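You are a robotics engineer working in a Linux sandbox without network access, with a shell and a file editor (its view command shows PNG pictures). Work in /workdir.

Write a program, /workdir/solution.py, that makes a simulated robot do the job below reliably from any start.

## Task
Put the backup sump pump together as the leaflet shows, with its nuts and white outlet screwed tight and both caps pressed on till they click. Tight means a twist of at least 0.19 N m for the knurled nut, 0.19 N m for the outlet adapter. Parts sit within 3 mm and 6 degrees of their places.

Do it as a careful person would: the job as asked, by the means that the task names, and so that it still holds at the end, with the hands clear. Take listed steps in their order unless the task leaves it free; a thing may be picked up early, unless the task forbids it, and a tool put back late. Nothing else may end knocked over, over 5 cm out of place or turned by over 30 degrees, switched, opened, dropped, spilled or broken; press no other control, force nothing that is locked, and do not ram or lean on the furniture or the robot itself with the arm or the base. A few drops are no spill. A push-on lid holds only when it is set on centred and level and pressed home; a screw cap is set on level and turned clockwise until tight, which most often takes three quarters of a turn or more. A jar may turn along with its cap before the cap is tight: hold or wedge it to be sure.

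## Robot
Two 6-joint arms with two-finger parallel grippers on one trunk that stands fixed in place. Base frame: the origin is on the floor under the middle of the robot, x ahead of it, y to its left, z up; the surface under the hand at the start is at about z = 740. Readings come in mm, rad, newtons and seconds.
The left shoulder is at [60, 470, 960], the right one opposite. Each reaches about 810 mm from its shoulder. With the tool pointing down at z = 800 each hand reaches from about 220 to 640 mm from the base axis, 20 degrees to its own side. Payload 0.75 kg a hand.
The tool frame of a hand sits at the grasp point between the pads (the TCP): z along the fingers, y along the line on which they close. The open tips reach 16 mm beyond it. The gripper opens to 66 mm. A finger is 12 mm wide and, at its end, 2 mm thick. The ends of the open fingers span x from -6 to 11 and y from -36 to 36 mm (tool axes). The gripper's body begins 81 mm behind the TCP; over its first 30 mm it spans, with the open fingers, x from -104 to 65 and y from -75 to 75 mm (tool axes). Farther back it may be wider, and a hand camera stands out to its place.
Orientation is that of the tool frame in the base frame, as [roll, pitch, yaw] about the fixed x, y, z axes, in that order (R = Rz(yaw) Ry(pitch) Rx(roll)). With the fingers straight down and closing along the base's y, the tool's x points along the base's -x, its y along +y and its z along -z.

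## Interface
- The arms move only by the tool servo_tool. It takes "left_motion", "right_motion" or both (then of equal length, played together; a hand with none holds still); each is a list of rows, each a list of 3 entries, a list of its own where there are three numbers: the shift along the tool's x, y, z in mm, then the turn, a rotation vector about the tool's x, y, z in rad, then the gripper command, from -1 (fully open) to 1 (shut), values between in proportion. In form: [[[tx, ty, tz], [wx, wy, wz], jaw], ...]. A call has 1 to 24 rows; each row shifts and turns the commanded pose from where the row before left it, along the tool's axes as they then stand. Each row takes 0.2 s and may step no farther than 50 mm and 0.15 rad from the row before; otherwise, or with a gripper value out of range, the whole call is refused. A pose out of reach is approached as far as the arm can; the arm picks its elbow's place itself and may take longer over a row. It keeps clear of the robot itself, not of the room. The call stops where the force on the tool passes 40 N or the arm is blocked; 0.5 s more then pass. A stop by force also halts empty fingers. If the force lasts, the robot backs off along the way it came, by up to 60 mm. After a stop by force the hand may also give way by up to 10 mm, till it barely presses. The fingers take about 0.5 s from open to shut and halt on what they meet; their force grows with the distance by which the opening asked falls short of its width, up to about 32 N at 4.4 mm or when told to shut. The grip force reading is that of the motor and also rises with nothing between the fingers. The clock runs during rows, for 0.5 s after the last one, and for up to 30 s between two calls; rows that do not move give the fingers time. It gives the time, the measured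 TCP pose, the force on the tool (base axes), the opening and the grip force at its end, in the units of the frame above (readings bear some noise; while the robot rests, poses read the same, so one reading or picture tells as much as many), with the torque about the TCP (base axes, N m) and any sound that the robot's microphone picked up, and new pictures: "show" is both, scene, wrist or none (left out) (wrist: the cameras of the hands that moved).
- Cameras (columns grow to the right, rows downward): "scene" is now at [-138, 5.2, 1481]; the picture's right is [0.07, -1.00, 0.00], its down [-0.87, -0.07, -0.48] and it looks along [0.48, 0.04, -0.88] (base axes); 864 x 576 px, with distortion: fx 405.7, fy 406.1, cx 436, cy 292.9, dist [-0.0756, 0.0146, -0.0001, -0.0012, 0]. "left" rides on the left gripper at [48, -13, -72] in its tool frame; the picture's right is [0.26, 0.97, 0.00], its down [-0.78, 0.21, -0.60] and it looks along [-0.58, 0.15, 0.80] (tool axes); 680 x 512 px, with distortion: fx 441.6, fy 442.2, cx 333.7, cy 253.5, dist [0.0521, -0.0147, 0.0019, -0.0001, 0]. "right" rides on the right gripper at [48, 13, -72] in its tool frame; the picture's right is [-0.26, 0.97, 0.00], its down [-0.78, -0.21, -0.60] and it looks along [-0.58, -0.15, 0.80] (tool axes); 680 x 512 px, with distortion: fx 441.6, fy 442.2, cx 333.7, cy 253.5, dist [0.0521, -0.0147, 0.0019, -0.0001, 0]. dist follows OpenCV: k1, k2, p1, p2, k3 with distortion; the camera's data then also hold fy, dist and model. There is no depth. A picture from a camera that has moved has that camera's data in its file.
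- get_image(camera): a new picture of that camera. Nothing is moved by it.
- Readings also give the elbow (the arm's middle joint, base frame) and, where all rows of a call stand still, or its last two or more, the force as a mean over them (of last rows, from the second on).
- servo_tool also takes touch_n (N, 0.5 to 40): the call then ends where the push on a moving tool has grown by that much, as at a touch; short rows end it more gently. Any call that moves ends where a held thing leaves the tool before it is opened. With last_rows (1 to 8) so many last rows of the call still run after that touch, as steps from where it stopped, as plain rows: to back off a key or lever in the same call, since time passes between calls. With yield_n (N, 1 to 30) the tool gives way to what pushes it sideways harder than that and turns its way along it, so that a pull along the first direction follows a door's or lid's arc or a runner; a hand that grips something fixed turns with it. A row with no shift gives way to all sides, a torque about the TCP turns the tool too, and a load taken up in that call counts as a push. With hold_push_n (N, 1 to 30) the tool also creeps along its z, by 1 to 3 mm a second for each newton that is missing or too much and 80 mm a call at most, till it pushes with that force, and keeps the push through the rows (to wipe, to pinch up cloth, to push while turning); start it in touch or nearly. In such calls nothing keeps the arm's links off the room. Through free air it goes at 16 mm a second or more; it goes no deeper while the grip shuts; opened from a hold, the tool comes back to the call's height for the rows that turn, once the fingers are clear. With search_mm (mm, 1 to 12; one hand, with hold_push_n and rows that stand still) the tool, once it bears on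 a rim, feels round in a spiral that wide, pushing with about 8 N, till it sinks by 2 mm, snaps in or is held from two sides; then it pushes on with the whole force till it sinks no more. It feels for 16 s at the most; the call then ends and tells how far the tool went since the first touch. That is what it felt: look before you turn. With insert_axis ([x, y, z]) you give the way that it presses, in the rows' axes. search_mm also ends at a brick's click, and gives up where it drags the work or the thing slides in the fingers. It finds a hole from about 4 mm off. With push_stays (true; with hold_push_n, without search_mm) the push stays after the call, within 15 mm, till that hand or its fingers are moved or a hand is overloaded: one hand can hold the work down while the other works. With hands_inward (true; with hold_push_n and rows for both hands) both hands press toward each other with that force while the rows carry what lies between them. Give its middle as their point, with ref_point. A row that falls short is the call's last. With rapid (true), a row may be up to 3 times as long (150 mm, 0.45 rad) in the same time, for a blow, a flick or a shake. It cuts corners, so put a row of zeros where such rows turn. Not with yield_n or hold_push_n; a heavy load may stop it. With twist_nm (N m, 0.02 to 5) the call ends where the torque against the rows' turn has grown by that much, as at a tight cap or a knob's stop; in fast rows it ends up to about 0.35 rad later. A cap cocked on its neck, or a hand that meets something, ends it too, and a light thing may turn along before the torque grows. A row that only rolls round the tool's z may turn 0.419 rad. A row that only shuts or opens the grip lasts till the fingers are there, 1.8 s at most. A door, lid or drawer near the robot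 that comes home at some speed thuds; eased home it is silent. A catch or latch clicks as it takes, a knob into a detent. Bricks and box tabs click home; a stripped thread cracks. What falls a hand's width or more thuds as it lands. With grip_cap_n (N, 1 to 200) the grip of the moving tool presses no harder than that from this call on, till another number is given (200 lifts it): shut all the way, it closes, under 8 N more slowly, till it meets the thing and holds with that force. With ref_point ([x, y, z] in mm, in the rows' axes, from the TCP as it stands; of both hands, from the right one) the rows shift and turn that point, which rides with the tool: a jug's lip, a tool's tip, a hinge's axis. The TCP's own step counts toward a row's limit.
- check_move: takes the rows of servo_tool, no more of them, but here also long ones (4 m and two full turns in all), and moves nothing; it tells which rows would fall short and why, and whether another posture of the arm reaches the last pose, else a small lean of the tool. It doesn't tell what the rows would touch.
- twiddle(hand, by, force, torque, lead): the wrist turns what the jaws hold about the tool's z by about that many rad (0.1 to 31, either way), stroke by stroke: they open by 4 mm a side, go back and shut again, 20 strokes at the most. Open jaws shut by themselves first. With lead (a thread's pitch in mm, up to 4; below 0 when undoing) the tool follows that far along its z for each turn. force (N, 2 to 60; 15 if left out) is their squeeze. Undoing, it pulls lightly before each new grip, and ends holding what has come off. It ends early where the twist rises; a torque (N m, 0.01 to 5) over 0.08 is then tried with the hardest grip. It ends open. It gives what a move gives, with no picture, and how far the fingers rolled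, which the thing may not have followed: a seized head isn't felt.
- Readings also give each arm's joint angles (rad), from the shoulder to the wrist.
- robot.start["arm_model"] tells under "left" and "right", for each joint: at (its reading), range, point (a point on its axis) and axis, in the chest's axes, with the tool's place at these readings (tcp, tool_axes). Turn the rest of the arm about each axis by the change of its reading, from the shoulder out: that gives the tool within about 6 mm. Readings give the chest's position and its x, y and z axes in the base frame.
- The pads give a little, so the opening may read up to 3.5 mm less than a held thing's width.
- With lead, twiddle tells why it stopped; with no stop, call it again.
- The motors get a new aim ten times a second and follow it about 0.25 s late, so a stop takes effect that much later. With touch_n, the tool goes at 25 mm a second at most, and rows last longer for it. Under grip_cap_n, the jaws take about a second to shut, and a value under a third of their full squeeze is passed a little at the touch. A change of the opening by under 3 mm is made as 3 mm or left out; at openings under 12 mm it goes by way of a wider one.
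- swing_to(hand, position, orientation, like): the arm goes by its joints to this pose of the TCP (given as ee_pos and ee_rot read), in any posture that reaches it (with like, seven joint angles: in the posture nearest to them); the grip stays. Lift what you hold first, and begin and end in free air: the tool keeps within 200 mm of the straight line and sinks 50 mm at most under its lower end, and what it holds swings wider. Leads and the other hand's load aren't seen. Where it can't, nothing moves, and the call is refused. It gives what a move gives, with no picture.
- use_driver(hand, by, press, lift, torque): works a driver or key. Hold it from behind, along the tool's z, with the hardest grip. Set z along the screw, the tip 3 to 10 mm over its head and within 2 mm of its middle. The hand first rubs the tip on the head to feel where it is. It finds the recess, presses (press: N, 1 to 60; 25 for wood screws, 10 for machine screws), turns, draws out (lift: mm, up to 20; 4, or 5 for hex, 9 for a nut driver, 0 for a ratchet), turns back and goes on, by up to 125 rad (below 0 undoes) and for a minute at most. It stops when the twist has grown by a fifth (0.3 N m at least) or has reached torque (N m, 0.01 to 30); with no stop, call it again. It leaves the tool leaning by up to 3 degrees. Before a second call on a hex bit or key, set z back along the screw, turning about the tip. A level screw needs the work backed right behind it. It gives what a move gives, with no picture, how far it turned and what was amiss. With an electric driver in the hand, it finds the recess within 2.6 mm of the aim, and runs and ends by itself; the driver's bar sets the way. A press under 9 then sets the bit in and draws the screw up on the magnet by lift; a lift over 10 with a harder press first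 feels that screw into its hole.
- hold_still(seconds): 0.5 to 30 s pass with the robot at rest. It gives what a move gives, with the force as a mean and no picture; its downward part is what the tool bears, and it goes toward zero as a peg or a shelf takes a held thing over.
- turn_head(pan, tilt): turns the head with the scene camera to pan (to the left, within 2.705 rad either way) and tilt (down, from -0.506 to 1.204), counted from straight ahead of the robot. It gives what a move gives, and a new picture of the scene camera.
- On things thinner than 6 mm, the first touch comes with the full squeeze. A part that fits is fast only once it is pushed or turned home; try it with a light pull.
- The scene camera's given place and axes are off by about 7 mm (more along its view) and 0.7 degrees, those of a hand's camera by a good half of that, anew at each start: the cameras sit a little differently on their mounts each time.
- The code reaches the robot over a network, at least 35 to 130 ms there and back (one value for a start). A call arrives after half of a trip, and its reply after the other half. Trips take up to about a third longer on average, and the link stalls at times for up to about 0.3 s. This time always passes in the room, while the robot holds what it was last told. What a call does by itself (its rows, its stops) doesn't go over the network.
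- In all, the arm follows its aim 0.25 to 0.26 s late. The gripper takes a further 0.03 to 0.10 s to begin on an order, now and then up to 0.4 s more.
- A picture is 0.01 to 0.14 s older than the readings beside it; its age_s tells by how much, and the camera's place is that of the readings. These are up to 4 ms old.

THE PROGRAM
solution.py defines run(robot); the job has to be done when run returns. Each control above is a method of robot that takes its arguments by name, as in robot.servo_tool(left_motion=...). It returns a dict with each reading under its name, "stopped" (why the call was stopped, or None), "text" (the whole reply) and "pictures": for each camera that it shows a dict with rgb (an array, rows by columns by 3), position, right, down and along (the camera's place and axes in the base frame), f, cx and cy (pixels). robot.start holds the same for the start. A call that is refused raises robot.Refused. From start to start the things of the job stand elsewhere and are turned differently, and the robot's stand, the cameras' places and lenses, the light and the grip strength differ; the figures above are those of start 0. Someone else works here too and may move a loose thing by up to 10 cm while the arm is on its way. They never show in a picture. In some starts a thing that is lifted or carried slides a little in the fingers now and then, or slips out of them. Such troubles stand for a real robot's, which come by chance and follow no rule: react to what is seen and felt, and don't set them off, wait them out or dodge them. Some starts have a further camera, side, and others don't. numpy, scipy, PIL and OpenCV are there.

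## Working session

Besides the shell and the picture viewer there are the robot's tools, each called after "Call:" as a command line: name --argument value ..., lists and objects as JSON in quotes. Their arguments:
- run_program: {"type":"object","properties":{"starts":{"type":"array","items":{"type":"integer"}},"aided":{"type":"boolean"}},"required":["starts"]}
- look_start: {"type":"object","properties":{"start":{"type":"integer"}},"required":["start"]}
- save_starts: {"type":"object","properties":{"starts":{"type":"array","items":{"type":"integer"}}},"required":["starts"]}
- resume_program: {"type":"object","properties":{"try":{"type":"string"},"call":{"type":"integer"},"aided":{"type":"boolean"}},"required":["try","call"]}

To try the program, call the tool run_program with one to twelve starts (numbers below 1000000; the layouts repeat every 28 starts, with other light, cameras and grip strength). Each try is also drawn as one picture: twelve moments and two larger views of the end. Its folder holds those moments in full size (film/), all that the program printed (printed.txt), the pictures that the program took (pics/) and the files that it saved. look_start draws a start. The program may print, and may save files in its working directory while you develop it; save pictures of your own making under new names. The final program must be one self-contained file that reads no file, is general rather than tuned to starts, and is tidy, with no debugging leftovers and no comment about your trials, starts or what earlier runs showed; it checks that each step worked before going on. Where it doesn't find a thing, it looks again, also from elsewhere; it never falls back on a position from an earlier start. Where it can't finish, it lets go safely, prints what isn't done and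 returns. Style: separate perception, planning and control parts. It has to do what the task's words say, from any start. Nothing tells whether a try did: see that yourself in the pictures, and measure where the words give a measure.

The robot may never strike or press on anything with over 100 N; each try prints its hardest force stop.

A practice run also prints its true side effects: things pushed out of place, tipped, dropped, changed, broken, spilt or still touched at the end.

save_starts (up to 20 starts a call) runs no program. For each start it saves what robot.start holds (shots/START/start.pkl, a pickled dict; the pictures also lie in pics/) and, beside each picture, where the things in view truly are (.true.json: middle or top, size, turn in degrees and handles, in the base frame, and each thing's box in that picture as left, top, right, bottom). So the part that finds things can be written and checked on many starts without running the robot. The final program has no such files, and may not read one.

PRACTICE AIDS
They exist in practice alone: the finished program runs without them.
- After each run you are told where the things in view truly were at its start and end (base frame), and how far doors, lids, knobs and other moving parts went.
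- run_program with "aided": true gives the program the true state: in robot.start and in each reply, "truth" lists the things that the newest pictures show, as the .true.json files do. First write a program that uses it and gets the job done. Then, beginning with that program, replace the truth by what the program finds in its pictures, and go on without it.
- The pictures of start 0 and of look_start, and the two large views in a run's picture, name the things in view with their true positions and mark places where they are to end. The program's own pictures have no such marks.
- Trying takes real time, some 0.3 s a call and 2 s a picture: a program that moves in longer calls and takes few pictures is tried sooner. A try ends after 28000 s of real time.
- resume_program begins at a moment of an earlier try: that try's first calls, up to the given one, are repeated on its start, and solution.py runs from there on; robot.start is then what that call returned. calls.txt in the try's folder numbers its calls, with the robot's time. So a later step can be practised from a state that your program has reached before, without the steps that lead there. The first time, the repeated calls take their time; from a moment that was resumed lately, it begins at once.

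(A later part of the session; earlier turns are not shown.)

View /workdir/view/a.png

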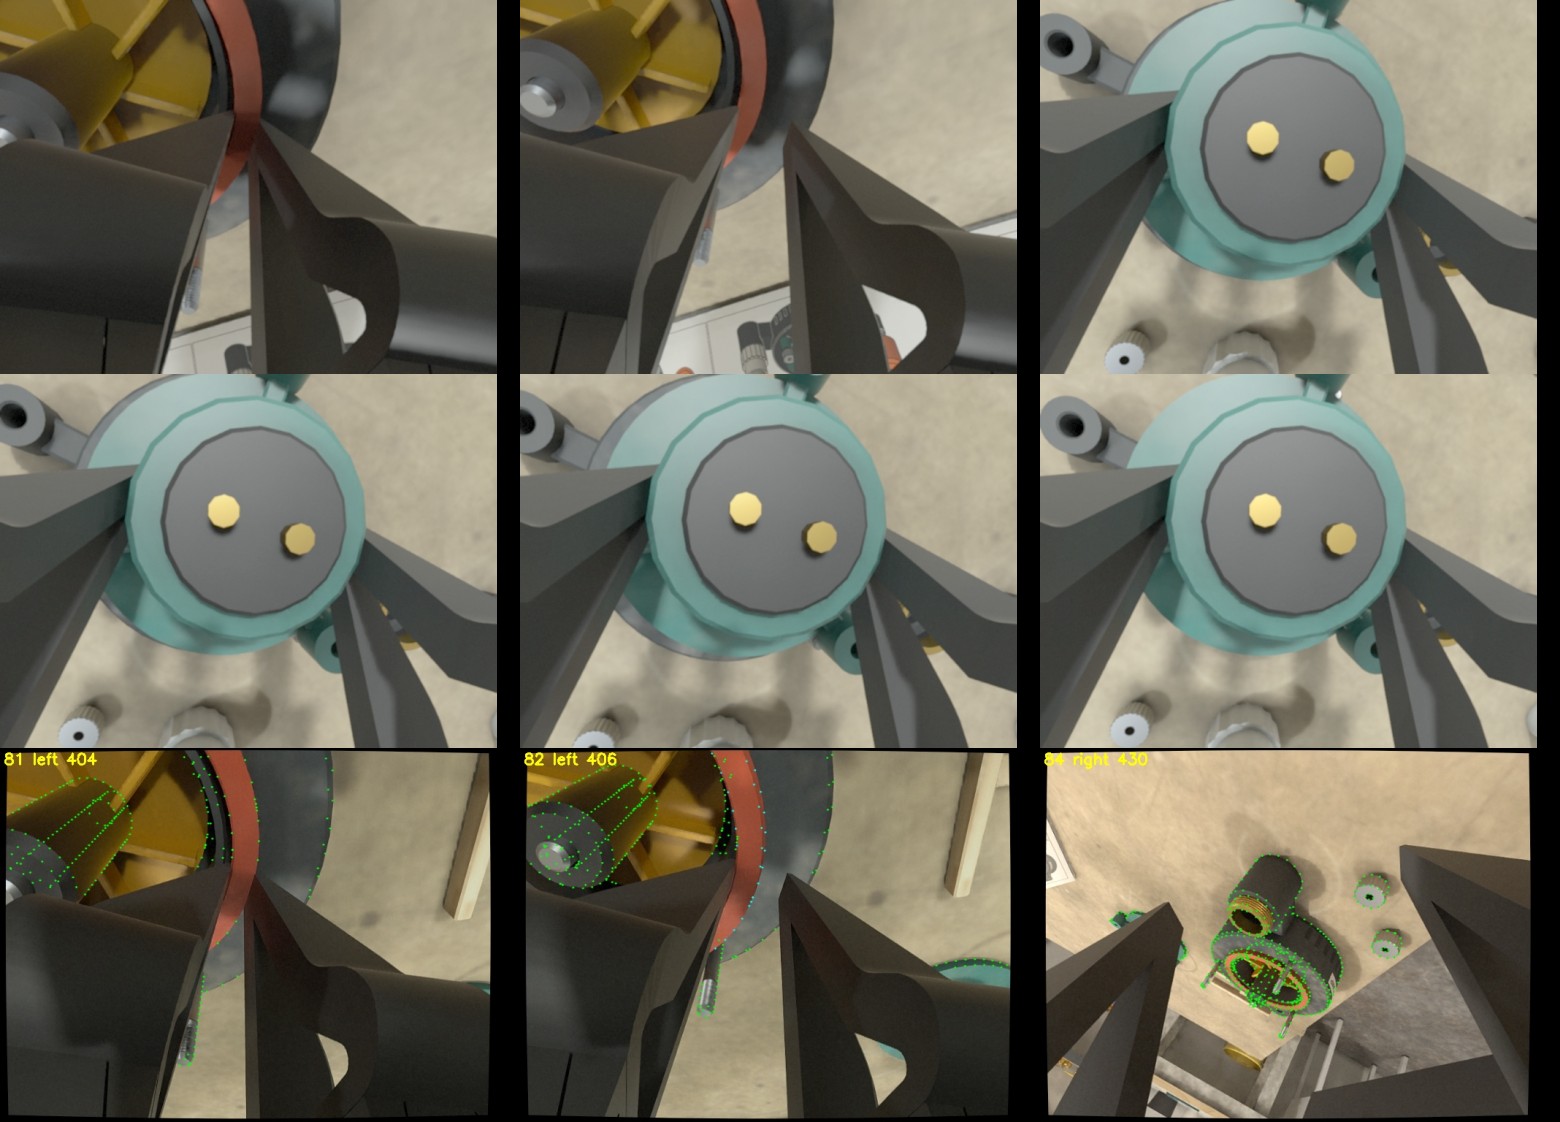

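```bash
cd /workdir; ls; ls dev dev/src; wc -l dev/src/*; free -m; nproc
```

```text
dev
pics
runs
shots
solution.py
start0
view
dev:
__pycache__
arm0.py
ba.py
ba2.pkl
ba2.py
build.py
cams_008_start3.pkl
ck
core.py
devlib.py
dog.py
e1.py
e2.py
e3.py
e4.py
e5.py
e6.py
e7.py
e8.py
ed.py
errm.py
final_a.py
fitfinger.py
geo.py
kin.py
lay.py
ld.py
lg
lint.py
maps.py
mont.py
mounts.pkl
old
ov.py
posed.pkl
posed.py
pv.py
shapes.py
src
st.py
t1.py
t10.py
t11.py
t12.py
t13.py
t14.py
t15.py
t16.py
t17.py
t18.py
t19.py
t2.py
t20.py
t21.py
t22.py
t23.py
t24.py
t25.py
t26.py
t27.py
t28.py
t29.py
t3.py
t30.py
t31.py
t32.py
t33.py
t34.py
t35.py
t36.py
t37.py
t38.py
t39.py
t4.py
t40.py
t41.py
t42.py
t43.py
t44.py
t45.py
t46.py
t47.py
t48.py
t49.py
t5.py
t50.py
t51.py
t52.py
t53.py
t54.py
t55.py
t6.py
t7.py
t8.py
t9.py
tones.pkl
topv.py
vis.py
x1.py
x2.py
x3.py
x4.py
x5.py
x6.py
x7.py
x8.py
y1.py
y2.py
y3.py
y4.py
y5.py
y6.py

dev/src:
00_head.py
10_geometry.py
20_parts.py
30_vision.py
40_world.py
45_bench.py
50_plan.py
60_control.py
70_skills.py
80_job.py
    17 dev/src/00_head.py
   188 dev/src/10_geometry.py
   170 dev/src/20_parts.py
   328 dev/src/30_vision.py
   390 dev/src/40_world.py
   222 dev/src/45_bench.py
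   579 dev/src/50_plan.py
   183 dev/src/60_control.py
   321 dev/src/70_skills.py
   394 dev/src/80_job.py
  2792 total
               total        used        free      shared  buff/cache   available
Mem:            3984         398        3520          13         321        3586
Swap:              0           0           0
2
```

```bash
cd /workdir/dev/src; cat 80_job*
```

```text
# ======================================================================================
# Control: putting the pump together
# ======================================================================================

SNUG_TWIST, TIGHT_TWIST, SURE_TWIST = 0.15, 0.215, 0.29
FINE_TURN, SHORT_TURN = 0.12, 0.42
FEELING = np.vstack([np.zeros((2, 2)), 2.0 * heading(np.radians([0, 180, 120, 300, 240, 60]))[:, :2]])


class Fitter(Handler):
    """Seats the parts, screws them tight and presses them on."""

    def site(self, seat):
        return self.world[seat.base].pose @ shift(seat.place)

    def offset(self, thing, seat):
        """Where a part's foot is, seen from its seat."""
        return spot(inverse(self.site(seat)), thing.place)

    def fetch(self, thing, seat):
        """Get a part into a hand that can bring it to its seat. Returns that hand."""
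        leg = None
        self.empty_hands(but=thing)
        for _ in range(14):
            space, goal, rise = self.space(), self.site(seat) @ lift(seat.release), seat.entry + 25 - seat.release
            if not thing.in_hand:
                leg = plan_route(space, thing, goal, rise)
                awkward = leg.cost > (60 if thing.fallen else 21)
                hindrance = awkward and find_hindrance(self.world, self.bench, thing, goal, rise, leg.cost)
                if hindrance:
                    self.remove(hindrance, thing)
                elif np.isinf(leg.cost):
                    raise Setback(f'no way is found to bring the {thing.name} to its place', thing.place)
                else:
                    self.pick(leg.hand, thing, leg.hold)
                continue
            hand = thing.carrier.hand
            if leg and leg.to == 'bench':
                self.set_down(hand, thing, leg.site)
            elif (not leg or leg.to == 'goal') and best_spin(space, hand, thing, goal, rise) is not None:
                return hand
            elif thing.name in IN_RACK or leg and leg.to == 'hand':
                self.hand_over(hand, thing, delivery_costs(space, thing, goal, rise))
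            else:
                self.set_aside(hand, thing)
            leg = None
        raise Setback(f'the {thing.name} does not get nearer to its place')

    def remove(self, hindrance, thing):
        """Move a part that keeps the fingers from another. One that can't stand by itself is laid down."""
        reserved = [(SHAPES['motor'], shift((*thing.middle[:2], TABLE)))]
        if hindrance.name in IN_RACK and not hindrance.fallen:
            seat = next(seat for seat in SEATS if seat.name == hindrance.name)
            to_go = delivery_costs(self.space(), hindrance, self.site(seat), seat.entry + 25)
            leg = plan_righting(Space(self.world, self.bench, extra=reserved), hindrance, to_go, lay=True)
        else:
            leg = plan_removal(self.world, self.bench, hindrance, reserved, np.argmin(reach_to(hindrance.place)))
        if np.isinf(leg.cost):
            raise Setback(f'the {hindrance.name} cannot be taken away from the {thing.name}', thing.place)
        self.shift_part(hindrance, leg)

    def empty_hands(self, but=None):
        """Put away what the hands still hold after a setback."""
        for hand in SIDE:
            thing = self.held(hand)
            if thing and thing is not but:
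                self.set_aside(hand, thing)

    def set_aside(self, hand, thing):
        """Put a held part down on a near free spot: upright if it stands by itself and the hold allows, or else on its side."""
        space = self.space()
        spots = free_spots(space, thing, lambda points: norm(points - thing.place) + reach_to(points).max(0), 20)
        upright, lying = [site @ turn(Z, bearing(thing.pose[:3, 0])) for site in spots], lying_sites(space, thing, spots[:8])
        for site in lying + upright if thing.name in IN_RACK else upright + lying:
            if best_spin(space, hand, thing, site, 40) is not None:
                return self.set_down(hand, thing, site)
        raise Setback(f'there is no room to put the {thing.name} down')

    def holding_at(self, thing, seat, spin, height, aside=(0.0, 0.0)):
        """The tool pose that has a held part this high over its seat."""
        return self.site(seat) @ shift((*aside, height)) @ spin @ inverse(thing.local)

    def lower(self, hand, thing, seat, tool, step, entered=False):
        """Move a held part down against whatever it meets. Returns how high over its seat it is then seen.

        One that has entered its seat is not drawn out again just because it hardly shows there.
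        """
        self.rig.glide(hand, tool, step, free=False, still=1, show=True)
        self.world.let_slide(thing, YIELDING)
        self.check_hold(hand, thing, hidden=entered)
        note('  lowered', self.offset(thing, seat), 'tilt', np.degrees(tilt_of(thing.pose)), self.rig.reply[hand + '_ft_force'])
        tell(self, thing.name, seat.base)
        return self.offset(thing, seat)[2]

    def insert(self, hand, thing, seat):
        """Bring a held part down into its seat, trying a little to each side if it meets a rim, and leave it there."""
        spin = best_spin(self.space(), hand, thing, self.site(seat) @ lift(seat.release), seat.entry + 25 - seat.release)
        goal, depth = partial(self.holding_at, thing, seat, spin), max(seat.entry - 9, seat.release - 2)
        self.make_way(hand)
        self.travel(hand, goal(seat.entry + 35), show=True)
        self.check_hold(hand, thing, self.world[seat.base].with_carriers()[-1])
        thing.haunt = (self.world[seat.base], seat.place)
        for aside in FEELING:
            for height in (14, 4):
                self.rig.glide(hand, goal(seat.entry + height, aside), 8, still=1, show=True)
                self.check_hold(hand, thing)
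                note('  at', self.offset(thing, seat), 'tilt', np.degrees(tilt_of(thing.pose)), aside)
            self.settle(hand, goal(seat.entry + 3, aside), thing.local[:3, 3], 0.9)
            height = self.lower(hand, thing, seat, goal(depth, aside), 4)
            if height < max(seat.entry - 3.5, seat.release + 1):
                break
        else:
            raise Setback(f'the {thing.name} does not go in', thing.place)
        if depth > seat.release - 2:
            self.lower(hand, thing, seat, goal(seat.release - 2), 6, entered=True)
        self.leave(hand, thing, seat, spin)

    def leave(self, hand, thing, seat, spin):
        """Press a held part that has entered its seat home, unless it is to be screwed, and let it go."""
        base = self.world[seat.base]
        if seat.clicks:
            self.press(hand, 24)
        for force in () if seat.clicks or seat.pitch else (12, 20, 28):
            if self.offset(thing, seat)[2] > seat.release + 1.5:
                self.press(hand, force, show=True)
                self.world.let_slide(thing, SLIDING)
                self.check_hold(hand, thing, hidden=True)
                note('  pressed', force, self.offset(thing, seat))
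        height = self.offset(thing, seat)[2]
        height = height if seat.pitch or height > seat.release + 2 else 0
        self.let_go(hand, thing, self.site(seat) @ lift(height) @ spin, spread_of(0.5, 1.2 + 0.4 * seat.release, 0.02, 0.02), base)
        if seat.pitch and abs(self.offset(thing, seat)[2] - seat.release) < 2:
            self.world.put(thing, self.site(seat) @ lift(seat.release), spread_of(0.3, 0.05, 0.01, 0.02), base)
        note('  rests', self.offset(thing, seat), 'tilt', np.degrees(tilt_of(thing.pose)))
        tell(self, thing.name, seat.base)

    def press(self, hand, most, show=False):
        """Push down harder and harder, till something clicks or the force is the most that is given."""
        rig, arm, drive = self.rig, self.arms[hand], self.rig.drives[hand]
        clicks, bias = rig.clicks, drive.bias_for(arm.joints, -UP)
        aim = arm.joints - drive.lag(arm.joints, np.clip(bias * drive.STIFFNESS * 10, -1, 1))
        for force in np.linspace(0, most, 1 + most // 4)[1:]:
            done = rig.play(hand, [aim + bias * push for push in (force - 2, force)], still=1)
            note('  press', force, 'F', rig.reply[hand + '_ft_force'], 'tip', spot(arm.tool(), PAD_TIP), 'w', arm.width, 'clicks', rig.clicks - clicks)
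            if not done or rig.clicks > clicks:
                break
        rig.ease(hand, show=show)

    def press_again(self, thing, seat):
        """Take a new hold on a part that sits too high on its seat, and press it down without lifting it."""
        leg = plan_leg(self.space(), thing, delivery_costs(self.space(thing), thing, self.site(seat), 40))
        if np.isinf(leg.cost):
            raise Setback(f'the fingers have no room to press on the {thing.name}')
        spin = turn(Z, bearing((inverse(self.site(seat)) @ thing.pose)[:3, 0]))
        self.make_way(leg.hand)
        self.take(leg.hand, thing, leg.hold)
        self.lower(leg.hand, thing, seat, self.holding_at(thing, seat, spin, -2), 4, entered=True)
        self.leave(leg.hand, thing, seat, spin)

    def push_home(self, thing):
        """Press a part that sits on its seat down with the shut fingertips."""
        hand, hold = plan_push(self.space(thing), thing)
        if hand is None:
            raise Setback(f'the fingers have no room to press on the {thing.name}')
        self.make_way(hand)
        self.rig.drives[hand].opening = 30
        self.travel(hand, lift(35) @ thing.pose @ hold, show=True)
        self.expect(hand, thing)
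        self.rig.glide(hand, lift(10) @ thing.pose @ hold, 8, still=1, show=True)
        self.expect(hand, thing)
        self.rig.play(hand, opening=0)
        self.settle(hand, lift(6) @ thing.pose @ hold, PAD_TIP, 1.0)
        self.rig.glide(hand, lift(-1) @ thing.pose @ hold, 3, free=False)
        self.press(hand, 48)
        self.rise(hand, 10)
        self.world.loosen(thing, spread_of(0.2, 3.0, 0.01, 0.01))
        self.rise(hand, 20, opening=30, still=1, show=True)
        self.expect(hand, thing)

    def run_down(self, thing, seat):
        """Turn a part down its thread stroke by stroke, in short turns near the end, till it resists."""
        turner = Turner(self, thing, seat)
        for count in range(60):
            near = turner.height() < 0.35 + 0.45 * seat.pitch
            twist = turner.stroke(turner.sweep, SHORT_TURN if near else turner.sweep, SNUG_TWIST)
            turner.go_back(look=twist > SNUG_TWIST or count % 4 == 3)
            if near and twist > SNUG_TWIST:
                return self.rise(turner.hand, 35)
        raise Setback(f'the {thing.name} does not screw down', thing.place)

    def tighten(self, thing, seat):
        """Turn a part that has been run down, in fine steps, till it withstands the twist that makes it tight."""
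        turner = Turner(self, thing, seat)
        for wanted in np.maximum(SURE_TWIST - 0.015 * np.arange(10), TIGHT_TWIST):
            twist = turner.stroke(min(turner.sweep, 6 * FINE_TURN), FINE_TURN, wanted)
            turner.go_back(look=True)
            if twist > wanted:
                print(f'The {thing.name} withstands {twist:.2f} N m.')
                self.world.pin(thing, self.offset(thing, seat)[2])
                return self.rise(turner.hand, 35)
        raise Setback(f'the {thing.name} does not get tight')


class Turner:
    """A hand that has been brought round a screw part, to turn it in strokes."""

    def __init__(self, fitter, thing, seat):
        self.fitter, self.rig, self.thing, self.seat, self.grip = fitter, fitter.rig, thing, seat, GRIPS[thing.name]
        _, self.hand, holds = plan_stroke(fitter.space(thing), thing.name, fitter.site(seat) @ lift(2))
        if self.hand is None:
            raise Setback(f'the fingers have no room to turn the {thing.name}')
        note('  strokes', self.hand, len(holds), np.degrees(np.pi - tilt_of(holds[0])))
        self.arm, self.hold, self.sweep = fitter.arms[self.hand], holds[0], STROKE_STEP * (len(holds) - 1)
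        self.top_speed = 0.42 if tilt_of(self.hold) > 3.1 else 0.2
        fitter.make_way(self.hand)
        self.rig.drives[self.hand].opening = self.grip.width + 8
        fitter.travel(self.hand, lift(30) @ self.tool(0.0), show=True)
        fitter.expect(self.hand, thing)
        self.rig.glide(self.hand, self.tool(0.0), 6, still=1, show=True)
        fitter.expect(self.hand, thing)
        fitter.settle(self.hand, self.tool(0.0), PAD_TIP, 1.0)

    def height(self):
        return np.clip(self.fitter.offset(self.thing, self.seat)[2], 0, self.seat.entry)

    def tool(self, angles):
        return self.fitter.site(self.seat) @ lift(self.height()) @ turn(Z, -angles) @ self.hold

    def angle(self):
        """How far along the stroke the hand is."""
        from_middle = self.hold @ inverse(self.tool(self.sweep / 2)) @ self.arm.tool() @ inverse(self.hold)
        return self.sweep / 2 - bearing(from_middle[:3, 0])

    def turn_to(self, end, step, **options):
        start, step = self.angle(), min(step, self.top_speed)
        path = self.arm.readings_for(self.tool(np.linspace(start, end, int(np.ceil(abs(end - start) / step)) + 1)))[0]
        return self.rig.follow(self.hand, path, rapid=step > 0.145, **options)

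    def twist(self):
        """The twist in N m with which the part resists."""
        return self.rig.reply[self.hand + '_moment'] @ link_frames(self.arm.joints)[6][:3, :3] @ self.hold[2, :3]

    def stroke(self, length, piece, limit):
        """Shut the fingers and turn them clockwise piece by piece, till the twist passes a limit. Returns the last twist."""
        thing, start = self.thing, self.height()
        for count, end in enumerate(np.linspace(0, length, int(np.ceil(length / piece)) + 1)[1:]):
            done = self.turn_to(end, 0.14 if piece <= SHORT_TURN else self.top_speed, free=False, opening=None if count else 0)
            note('  stroke', 'h', start, 'angle', np.degrees(self.angle()), 'w', self.arm.width, 'twist', self.twist(), 'lag %.2f' % (10.4 * (self.rig.drives[self.hand].aim - self.arm.joints)[5]), 'F', self.rig.reply[self.hand + '_ft_force'], 'off', spot(inverse(self.fitter.site(self.seat)) @ self.arm.tool(), (1.5, 0, 16 - self.grip.depth)))
            if not done or not self.grip.fits(self.arm.width):
                thing.local = lift(min(0, 0.5 - start)) @ thing.local
                raise Setback(f'the fingers lost the {thing.name} while turning it')
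            if self.twist() > limit:
                break
        drop = np.clip(self.seat.pitch * self.angle() / (2 * np.pi), 0, start)
        thing.local = lift(-drop) @ thing.local
        self.fitter.world.loosen(thing, spread_of(0.02, 0.02, 0.002, 0))
        return self.twist()

    def go_back(self, look):
        self.turn_to(0.0, self.top_speed, opening=self.grip.width + 8, show=look)
        if look:
            self.fitter.expect(self.hand, self.thing)
            tell(self.fitter, self.thing.name, 'motor')


class Job(Fitter):
    """Goes through the leaflet step by step, and picks up again after a setback."""

    def __init__(self, robot):
        super().__init__(robot)
        self.parts, self.clicks_before = {}, {}

    def part_for(self, index):
        """The part for a seat: of like parts, the one that is easiest to bring there."""
        if index not in self.parts:
            seat, space = SEATS[index], self.space()
            spare = [thing for thing in self.world.things if thing.name == seat.name and thing not in self.parts.values()]
            goal, rise = self.site(seat) @ lift(seat.release), seat.entry + 25 - seat.release
            if len(spare) > 1:
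                spare.sort(key=lambda thing: plan_route(space, thing, goal, rise).cost)
            self.parts[index] = spare[0]
        return self.parts[index]

    def is_on(self, thing, seat):
        """Whether a part has gone into or onto its seat, if not all the way."""
        offset = self.offset(thing, seat)
        deep = offset[2] < (seat.release + 3 if seat.pitch else max(seat.entry - 3, seat.release + 3))
        return thing.carrier is self.world[seat.base] and norm(offset[:2]) < 2.5 and deep

    def is_home(self, thing, seat):
        return self.is_on(thing, seat) and (seat.pitch > 0 or self.offset(thing, seat)[2] < 2.5)

    def fit(self, index):
        seat, thing = SEATS[index], self.part_for(index)
        note('=====', seat.name)
        clicks = self.clicks_before.setdefault(index, self.rig.clicks)
        if not self.is_on(thing, seat):
            self.insert(self.fetch(thing, seat), thing, seat)
        if not self.is_on(thing, seat):
            raise Setback(f'the {thing.name} is not on its seat', thing.place)
        if seat.clicks and (self.rig.clicks == clicks or not self.is_home(thing, seat)):
            self.push_home(thing)
        elif not self.is_home(thing, seat):
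            self.press_again(thing, seat)
        if not self.is_home(thing, seat):
            raise Setback(f'the {thing.name} is not home', thing.place)
        if seat.pitch:
            self.run_down(thing, seat)
        else:
            self.world.pin(thing, self.offset(thing, seat)[2])
        thing.fixed = True

    def fasten(self, index):
        note('===== tighten', SEATS[index].name, index)
        self.tighten(self.parts[index], SEATS[index])

    def back_off(self):
        """Find out what the hands hold, and get them clear."""
        for hand, arm in self.arms.items():
            thing, drive = self.held(hand), self.rig.drives[hand]
            if thing and not GRIPS[thing.name].fits(arm.width):
                self.world.lose(thing)
            if not self.held(hand):
                drive.bear(0.0)
                if drive.opening == 0:
                    self.rig.play(hand, opening=arm.width + 10)
            if arm.tool()[2, 3] < TABLE + 220:
                self.rise(hand, 60)

    def review(self, place=None):
        """Look anew at a place, or else at that of a loose part that has not shown lately, and find what is missing."""
        doubtful = [thing.place for thing in self.world.known() if thing.loose and thing.misses >= 2]
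        for place in doubtful[:1] if place is None else [place]:
            self.bench.searched[:] = 0
            self.search(np.r_[place[:2], TABLE], least=2)
        self.search()

    def persist(self, step, *arguments):
        """Do a step, starting it anew after each setback."""
        setback = None
        for attempt in range(7):
            try:
                if setback:
                    self.back_off()
                if attempt in (3, 5):
                    self.empty_hands()
                if step != self.survey:
                    self.review(setback and setback.place)
                return step(*arguments)
            except Setback as newest:
                note('SETBACK', newest)
                print(f'Setback: {newest}.')
                setback = newest
        raise DeadEnd(str(setback))

    def make_room(self):
        self.empty_hands()
        self.draw_near()

    def steps(self):
        """The steps of the job. Like screw parts are all run down first, and then tightened in two rounds."""
        steps = [(self.make_room,)]
        for _, group in itertools.groupby(range(len(SEATS)), lambda index: SEATS[index].name):
            group = list(group)
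            steps += [(self.fit, index) for index in group]
            if SEATS[group[0]].pitch:
                steps += [(self.fasten, index) for index in group[::-1] * min(len(group), 2)]
        return steps

    def withdraw(self):
        """Put down what is held and take the hands out of the way."""
        for step in (self.back_off, self.empty_hands, *(partial(self.park, hand) for hand in SIDE)):
            try:
                step()
            except Setback as setback:
                print(f'While withdrawing: {setback}.')

    def assemble(self):
        steps = [(self.survey,)] + self.steps()
        try:
            while steps:
                self.persist(*steps[0])
                steps.pop(0)
            print(f'The pump is together; {self.rig.clicks} clicks were heard.')
        except Exception as reason:
            left = dict.fromkeys(f'{step.__name__} the {SEATS[index[0]].name}' for step, *index in steps if index)
            print(f'Stopped: {reason}. Not done: {", ".join(left)}.')
        self.withdraw()


def run(robot):
    Job(robot).assemble()
```

```bash
cd /workdir/dev/src; cat 70_skills.py
```

```text
# ======================================================================================
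# Control: looking and handling
# ======================================================================================

class Scout:
    """Moves the hands about and keeps the world's estimate true to their pictures."""

    def __init__(self, robot):
        self.world = World(['housing', 'rack'] + [seat.name for seat in SEATS])
        self.housing, self.arms = self.world['housing'], self.world.arms
        self.rig, self.bench, self.chance = Rig(robot, self.world), Bench(), np.random.default_rng(0)

    def space(self, *but, other=None):
        return Space(self.world, self.bench, but, other=other)

    def held(self, hand):
        return next((thing for thing in self.world.known() if thing.carrier is self.arms[hand]), None)

    def travel(self, hand, tool, show=False):
        arm, thing = self.arms[hand], self.held(hand)
        if self.rig.drives[hand].adrift:
            self.rig.anchor(hand)
        spheres = hand_spheres(hand, max(arm.width, self.rig.drives[hand].opening))
        if thing:
            spheres = np.vstack([spheres, part_spheres(thing.shape, thing.local)])
        for _ in range(8):
            path = plan_path(self.space(other=OTHER[hand]), arm, within_reach(arm, tool), spheres)
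            if self.rig.follow(hand, path, still=2 * show, show=show):
                return
            if not self.rig.stopped_by_friction(hand):
                break
        raise Setback(f'the {hand} arm was stopped on its way', arm.tool()[:3, 3])

    def rise(self, hand, height, **options):
        goal = lift(height) @ self.arms[hand].tool()
        for _ in range(4):
            if self.rig.glide(hand, goal, **options) or not self.rig.stopped_by_friction(hand):
                break

    def park(self, hand):
        place = np.array([250, 370 * SIDE[hand], 1040])
        if norm(self.arms[hand].tool()[:3, 3] - place) > 40:
            self.travel(hand, shift(place) @ pointing(bearing(place - SHOULDER[hand]), 0))

    def make_way(self, hand):
        self.park(OTHER[hand])

    def settle(self, hand, goal, point, tolerance):
        """Nudge the tool till a point that rides on it is where the goal has it."""
        for _ in range(3):
            miss = spot(self.arms[hand].tool(), point) - spot(goal, point)
            note('  settle', miss)
            if norm(miss * (1, 1, 0.4)) < tolerance:
                break
            self.rig.glide(hand, goal)

    def look(self, hand, *wanted):
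        """Refine the estimate by a new picture. Returns the wanted things that it does not bear out."""
        picture = self.world.develop(hand, self.rig.picture(hand))
        mark(self, hand, picture)
        seen = self.world.observe(hand, picture, wanted)
        unseen = [thing for thing in wanted if thing not in seen and not self.world.regain(hand, picture, thing)]
        snap(self, hand, picture, seen, [thing for thing in wanted if thing not in seen and thing not in unseen])
        return unseen

    def expect(self, hand, *wanted):
        for thing in self.look(hand, *wanted):
            place = thing.place
            if thing.loose and thing.upset:
                self.world.lose(thing)
            thing.upset = thing.upset or thing.loose
            raise Setback(f'the {thing.name} is not seen where it should be', place)

    def study(self, hand, picture, least=0.0):
        """Go over a picture for what has gone from its place and for what is still to be found. Returns what is found."""
        world = self.world
        mark(self, hand, picture)
        seen = world.observe(hand, world.develop(hand, picture))
        for thing in world.known():
            if thing.misses >= 2 and not (thing.fixed or thing.in_hand or world.regain(hand, picture, thing)):
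                note('lost', thing.name)
                world.lose(thing)
        found = find_missing(world, self.bench, hand, picture, least)
        seen.update(found)
        if world['motor'] in seen and world['motor'].carrier is None:
            turn_motor_by_pins(world, hand, picture, world['motor'])
        snap(self, hand, picture, seen)
        return found

    def view_from(self, hand, tool):
        self.make_way(hand)
        self.rig.drives[hand].opening = OPEN
        self.travel(hand, tool, show=True)
        return self.rig.picture(hand)

    def inspect(self, thing):
        """Tell from close by how a part rests, which may not show from afar."""
        hand, tool = close_view(self.space(thing), thing, [hand for hand in SIDE if not self.held(hand)], self.chance)
        if hand is None:
            return
        picture, place, pose = self.view_from(hand, tool), thing.middle, thing.pose
        self.world.lose(thing)
        mark(self, hand, picture)
        self.world.observe(hand, self.world.develop(hand, picture))
        if not find_on_bench(self.world, self.bench, hand, picture, thing, place):
            self.world.put(thing, pose, spread_of(5, 0.4, 0.01, 0.1))
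            if not self.world.track(hand, picture, thing, 0.75, 0.85):
                self.world.lose(thing)
                thing.decoys.append(place)
        snap(self, hand, picture, {thing})
        note('  inspected', thing.name, thing.known and (thing.middle, np.degrees(tilt_of(thing.pose)), np.degrees(bearing(thing.pose[:3, 2]))))

    def survey(self):
        """Learn how the cameras sit and how the arms err, and find the bench top and all the parts."""
        shots = []
        for hand in SIDE:
            self.rig.anchor(hand)
            self.park(hand)
        for hand, arm in self.arms.items():
            pictures = []
            for (x, y), *way in FIRST_VIEWS:
                self.travel(hand, viewing(hand, np.array([x, y * SIDE[hand], TABLE]), *way), show=True)
                pictures.append(self.rig.picture(hand))
                shots.append((hand, arm.joints, pictures[-1]))
            arm.mount, arm.window = fit_mount(hand, pictures[:4]), pictures[-1]
            self.park(hand)
        for least in (15, 0):
            for hand, joints, picture in shots:
                self.world.moved(hand, joints, OPEN)
                self.study(hand, picture, least)
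                if not least:
                    self.bench.add(self.world, hand, picture)
        self.rig.read(self.rig.reply)
        self.bench.update(self.world)
        self.search(least=3)
        self.world['rack'].fixed = True

    def search(self, near=None, least=0):
        """Look from new places, at least that often, till all things are found."""
        last = None
        for count in range(28):
            missing = [thing for thing in self.world.things if thing.local is None]
            if not missing and count >= least:
                return
            for thing in missing if count in (8, 18) else ():
                thing.upset, thing.decoys, self.bench.searched[:] = True, [], 0
            interest = self.bench.interest(near)
            views = {hand: best_view(self.space(), hand, arm.window, interest) for hand, arm in self.arms.items()
                     if not self.held(hand)}
            last = hand = max(views, key=lambda hand: views[hand][0] * (1.4 if hand == last else 1))
            note('search', [thing.name for thing in missing], hand, views[hand][0], views[hand][1][:3, 3])
            picture = self.view_from(hand, views[hand][1])
            found = self.study(hand, picture)
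            self.bench.add(self.world, hand, picture)
            self.bench.update(self.world)
            for thing in found:
                if thing.upset and thing.loose and len(thing.rests) > 1:
                    self.inspect(thing)
        raise DeadEnd('not found: ' + ', '.join(thing.name for thing in missing))


class Handler(Scout):
    """Picks parts up, sets them down, passes them from hand to hand, and drags the housing."""

    def depth_of(self, thing, hold):
        """How far below a part's top the fingertips are in a hold."""
        up = thing.pose[2, :3] if thing.carrier is None else UP
        return ((thing.shape.hull - spot(hold, PAD_TIP)) @ up).max()

    def reach_for(self, hand, thing, hold):
        """Bring the open fingers round a part along their own line, looking on the way."""
        above = min(self.depth_of(thing, hold), 28 if thing.name == 'housing' else np.inf)
        self.rig.drives[hand].opening = GRIPS[thing.name].opening
        self.travel(hand, thing.pose @ hold @ lift(-above - 45), show=True)
        for back, step in ((above + 8, 12), (0, 7)):
            self.expect(hand, thing)
            if not back:
                self.settle(hand, thing.pose @ hold @ lift(-above - 8), PAD_TIP, 2.5)
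            if not self.rig.glide(hand, thing.pose @ hold @ lift(-back), step, still=1, show=True):
                raise Setback(f'the fingers met something on their way to the {thing.name}', thing.place)
        self.look(hand, thing)
        self.settle(hand, thing.pose @ hold, PAD_TIP, 1.3)

    def pinch(self, hand, thing):
        grip = GRIPS[thing.name]
        self.rig.play(hand, opening=0)
        thing.upset = thing.name != 'housing'
        note('  shut', thing.name, self.arms[hand].width, self.rig.reply[hand + '_finger_force'])
        if not grip.fits(self.arms[hand].width):
            self.rig.play(hand, opening=grip.opening)
            raise Setback(f'the fingers did not get the {thing.name}', thing.place)

    def take(self, hand, thing, hold):
        """Shut the fingers on a part, which they centre between them."""
        self.reach_for(hand, thing, hold)
        self.pinch(hand, thing)
        tool = self.arms[hand].tool()
        aside = (inverse(tool) @ thing.pose @ hold)[1, 3]
        self.world.put(thing, shift(-aside * tool[:3, 1]) @ thing.pose, spread_of(0.1, 0.1, 0.002, 0.02), self.arms[hand])
        self.world.let_slide(thing, SLIDING)

    def check_hold(self, hand, thing, *others, hidden=False):
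        """Look at a held part, which may have slid in the fingers or out of them. One that may be hidden need only be felt."""
        if not GRIPS[thing.name].fits(self.arms[hand].width):
            raise Setback(f'the {thing.name} is not in the hand', thing.place)
        self.world.let_slide(thing)
        for unseen in self.look(hand, thing, *others):
            if not hidden and (unseen is thing or unseen.misses):
                raise Setback(f'the {unseen.name} is not seen where it should be', unseen.place)

    def take_weight(self, hand, thing):
        """Let the arm bear a heavy part, after sliding it nearer if the shoulder could not lift it from where it stands."""
        arm, drive, mass = self.arms[hand], self.rig.drives[hand], GRIPS[thing.name].mass
        offset = plan_slide(self.space(), arm, thing)
        goal = shift(offset) @ arm.tool()
        drive.bear(mass / 2)
        for _ in range(4):
            note('  slide', offset, 'torque', shoulder_torque(arm.joints, mass), 'left', goal[:3, 3] - arm.tool()[:3, 3])
            if norm((goal - arm.tool())[:2, 3]) < 12:
                break
            self.rig.glide(hand, goal, 6, free=False, still=1)
        drive.bear(mass)

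    def pick(self, hand, thing, hold):
        self.make_way(hand)
        self.take(hand, thing, hold)
        if GRIPS[thing.name].mass:
            self.take_weight(hand, thing)
        self.rise(hand, 40, step=10, still=1, show=True)
        self.check_hold(hand, thing)
        note('  in hand', to_twist(thing.local @ hold) * (1, 1, 1, 57, 57, 57))

    def let_go(self, hand, thing, pose, covariance, carrier=None):
        """Open the fingers, take the part as left at a pose, and rise to look at it."""
        self.rig.play(hand, opening=min(self.arms[hand].width + 10, OPEN))
        self.rig.drives[hand].bear(0.0)
        self.world.put(thing, pose, covariance, carrier)
        self.rise(hand, self.depth_of(thing, inverse(pose) @ self.arms[hand].tool()) + 12, still=1, show=True)
        self.expect(hand, thing)

    def set_down(self, hand, thing, site):
        spin = best_spin(self.space(), hand, thing, site, 40)
        if spin is None:
            raise Setback(f'the {thing.name} cannot be set down as it is held')
        self.travel(hand, lift(35) @ site @ spin @ inverse(thing.local), show=True)
        self.world.let_slide(thing)
        self.look(hand, thing)
        self.rig.glide(hand, lift(-1.5) @ site @ spin @ inverse(thing.local), 6, free=False)
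        covariance = spread_of(4.0, 0.4, 0.01, 0.08) if lies(site) else spread_of(2.0, 0.3, 0.003, 0.03)
        self.let_go(hand, thing, thing.at_rest(thing.pose), covariance)

    def shift_part(self, thing, leg):
        self.pick(leg.hand, thing, leg.hold)
        self.set_down(leg.hand, thing, leg.site)

    def hand_over(self, giver, thing, to_go):
        """Pass a part to the other hand in the air."""
        taker = OTHER[giver]
        cost, pose, hold = plan_meeting(self.space(), thing, giver, inverse(thing.local), to_go)
        note('  meeting', cost, pose is not None and (pose[:3, 3], np.degrees(tilt_of(pose)), np.degrees(np.pi - tilt_of(hold))))
        if np.isinf(cost):
            raise Setback(f'the {thing.name} cannot be passed on as it is held')
        self.make_way(giver)
        self.travel(giver, pose @ inverse(thing.local), show=True)
        self.check_hold(giver, thing)
        self.take(taker, thing, hold)
        self.rig.play(giver, opening=GRIPS[thing.name].width + 12)
        self.rig.glide(giver, self.arms[giver].tool() @ lift(-65))
        self.park(giver)
        self.check_hold(taker, thing)
        note('  in hand', to_twist(thing.local @ hold) * (1, 1, 1, 57, 57, 57))

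    def tug(self, hand, direction):
        """Draw the pinched housing a little way, by the wrist and the waist alone: the other joints' friction would stop the call."""
        rig, arm, drive = self.rig, self.arms[hand], self.rig.drives[hand]
        joints, start = arm.joints, spot(arm.tool(), PAD_TIP)
        motion, used, stroke = tip_motion(joints), [0, 3, 4, 5], np.zeros(6)
        demands = np.array([motion[0], motion[1], motion[5], heading(joints[0]) @ motion[3:]])
        stroke[used] = np.linalg.solve(demands[:, used], np.r_[40 * direction[:2], 0, 0])
        force = np.where(stroke == 0, *[drive.bias_for(joints, pull * direction + 9 * UP) for pull in (4, 9)])
        rig.play(hand, [drive.at_ease(joints) + gone * stroke + share * force
                        for gone, share in ((0, 0.4), (0, 0.8), (0.2, 1), (0.4, 1), (0.6, 1), (0.8, 1), (1, 1))], still=1)
        rig.ease(hand)
        gone = (spot(arm.tool(), PAD_TIP) - start) * (1, 1, 0)
        rig.play(hand, opening=GRIPS['housing'].opening, show=True)
        self.world.put(self.housing, shift(gone) @ self.housing.pose, spread_of(5, 0.3, 0.003, 0.08))
        self.expect(hand, self.housing)
        note('  tug', hand, np.degrees(bearing(direction)), 'gone', gone, 'now', self.housing.place, np.degrees(bearing(self.housing.pose[:3, 0])))

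    def draw_near(self):
        """Drag the housing to where the hands can work on it, moving aside the parts that are in its way."""
        at_wall, hold, stuck = None, None, []
        for _ in range(30):
            tugs, blockers = plan_drag(self.world, self.bench, stuck)
            note('drag plan', [(hand[0], int(np.degrees(bearing(direction)))) for hand, direction, _ in tugs], [thing.name for thing in blockers])
            hand, direction, _ = tugs[0] if tugs and not blockers else (None,) * 3
            last, hold = hold, hand and plan_tug(self.space(), hand, direction, hold if hand == at_wall else None)
            if at_wall and (hand != at_wall or hold is None or norm(spot(hold, PAD_TIP) - spot(last, PAD_TIP)) > 25
                            or hold[:3, 1] @ last[:3, 1] < 0.9):
                self.rise(at_wall, 45)
                at_wall = None
            if blockers:
                leg = plan_clearing(self.world, self.bench, blockers[0], tugs)
                if np.isinf(leg.cost):
                    stuck.append(blockers[0])
                else:
                    self.shift_part(blockers[0], leg)
                continue
            if hold is None:
                return
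            if at_wall:
                self.rig.glide(hand, self.housing.pose @ hold, 7, still=1)
            else:
                self.make_way(hand)
                self.reach_for(hand, self.housing, hold)
            at_wall = hand
            self.pinch(hand, self.housing)
            self.tug(hand, direction)
        raise Setback('the housing does not come within reach')
```

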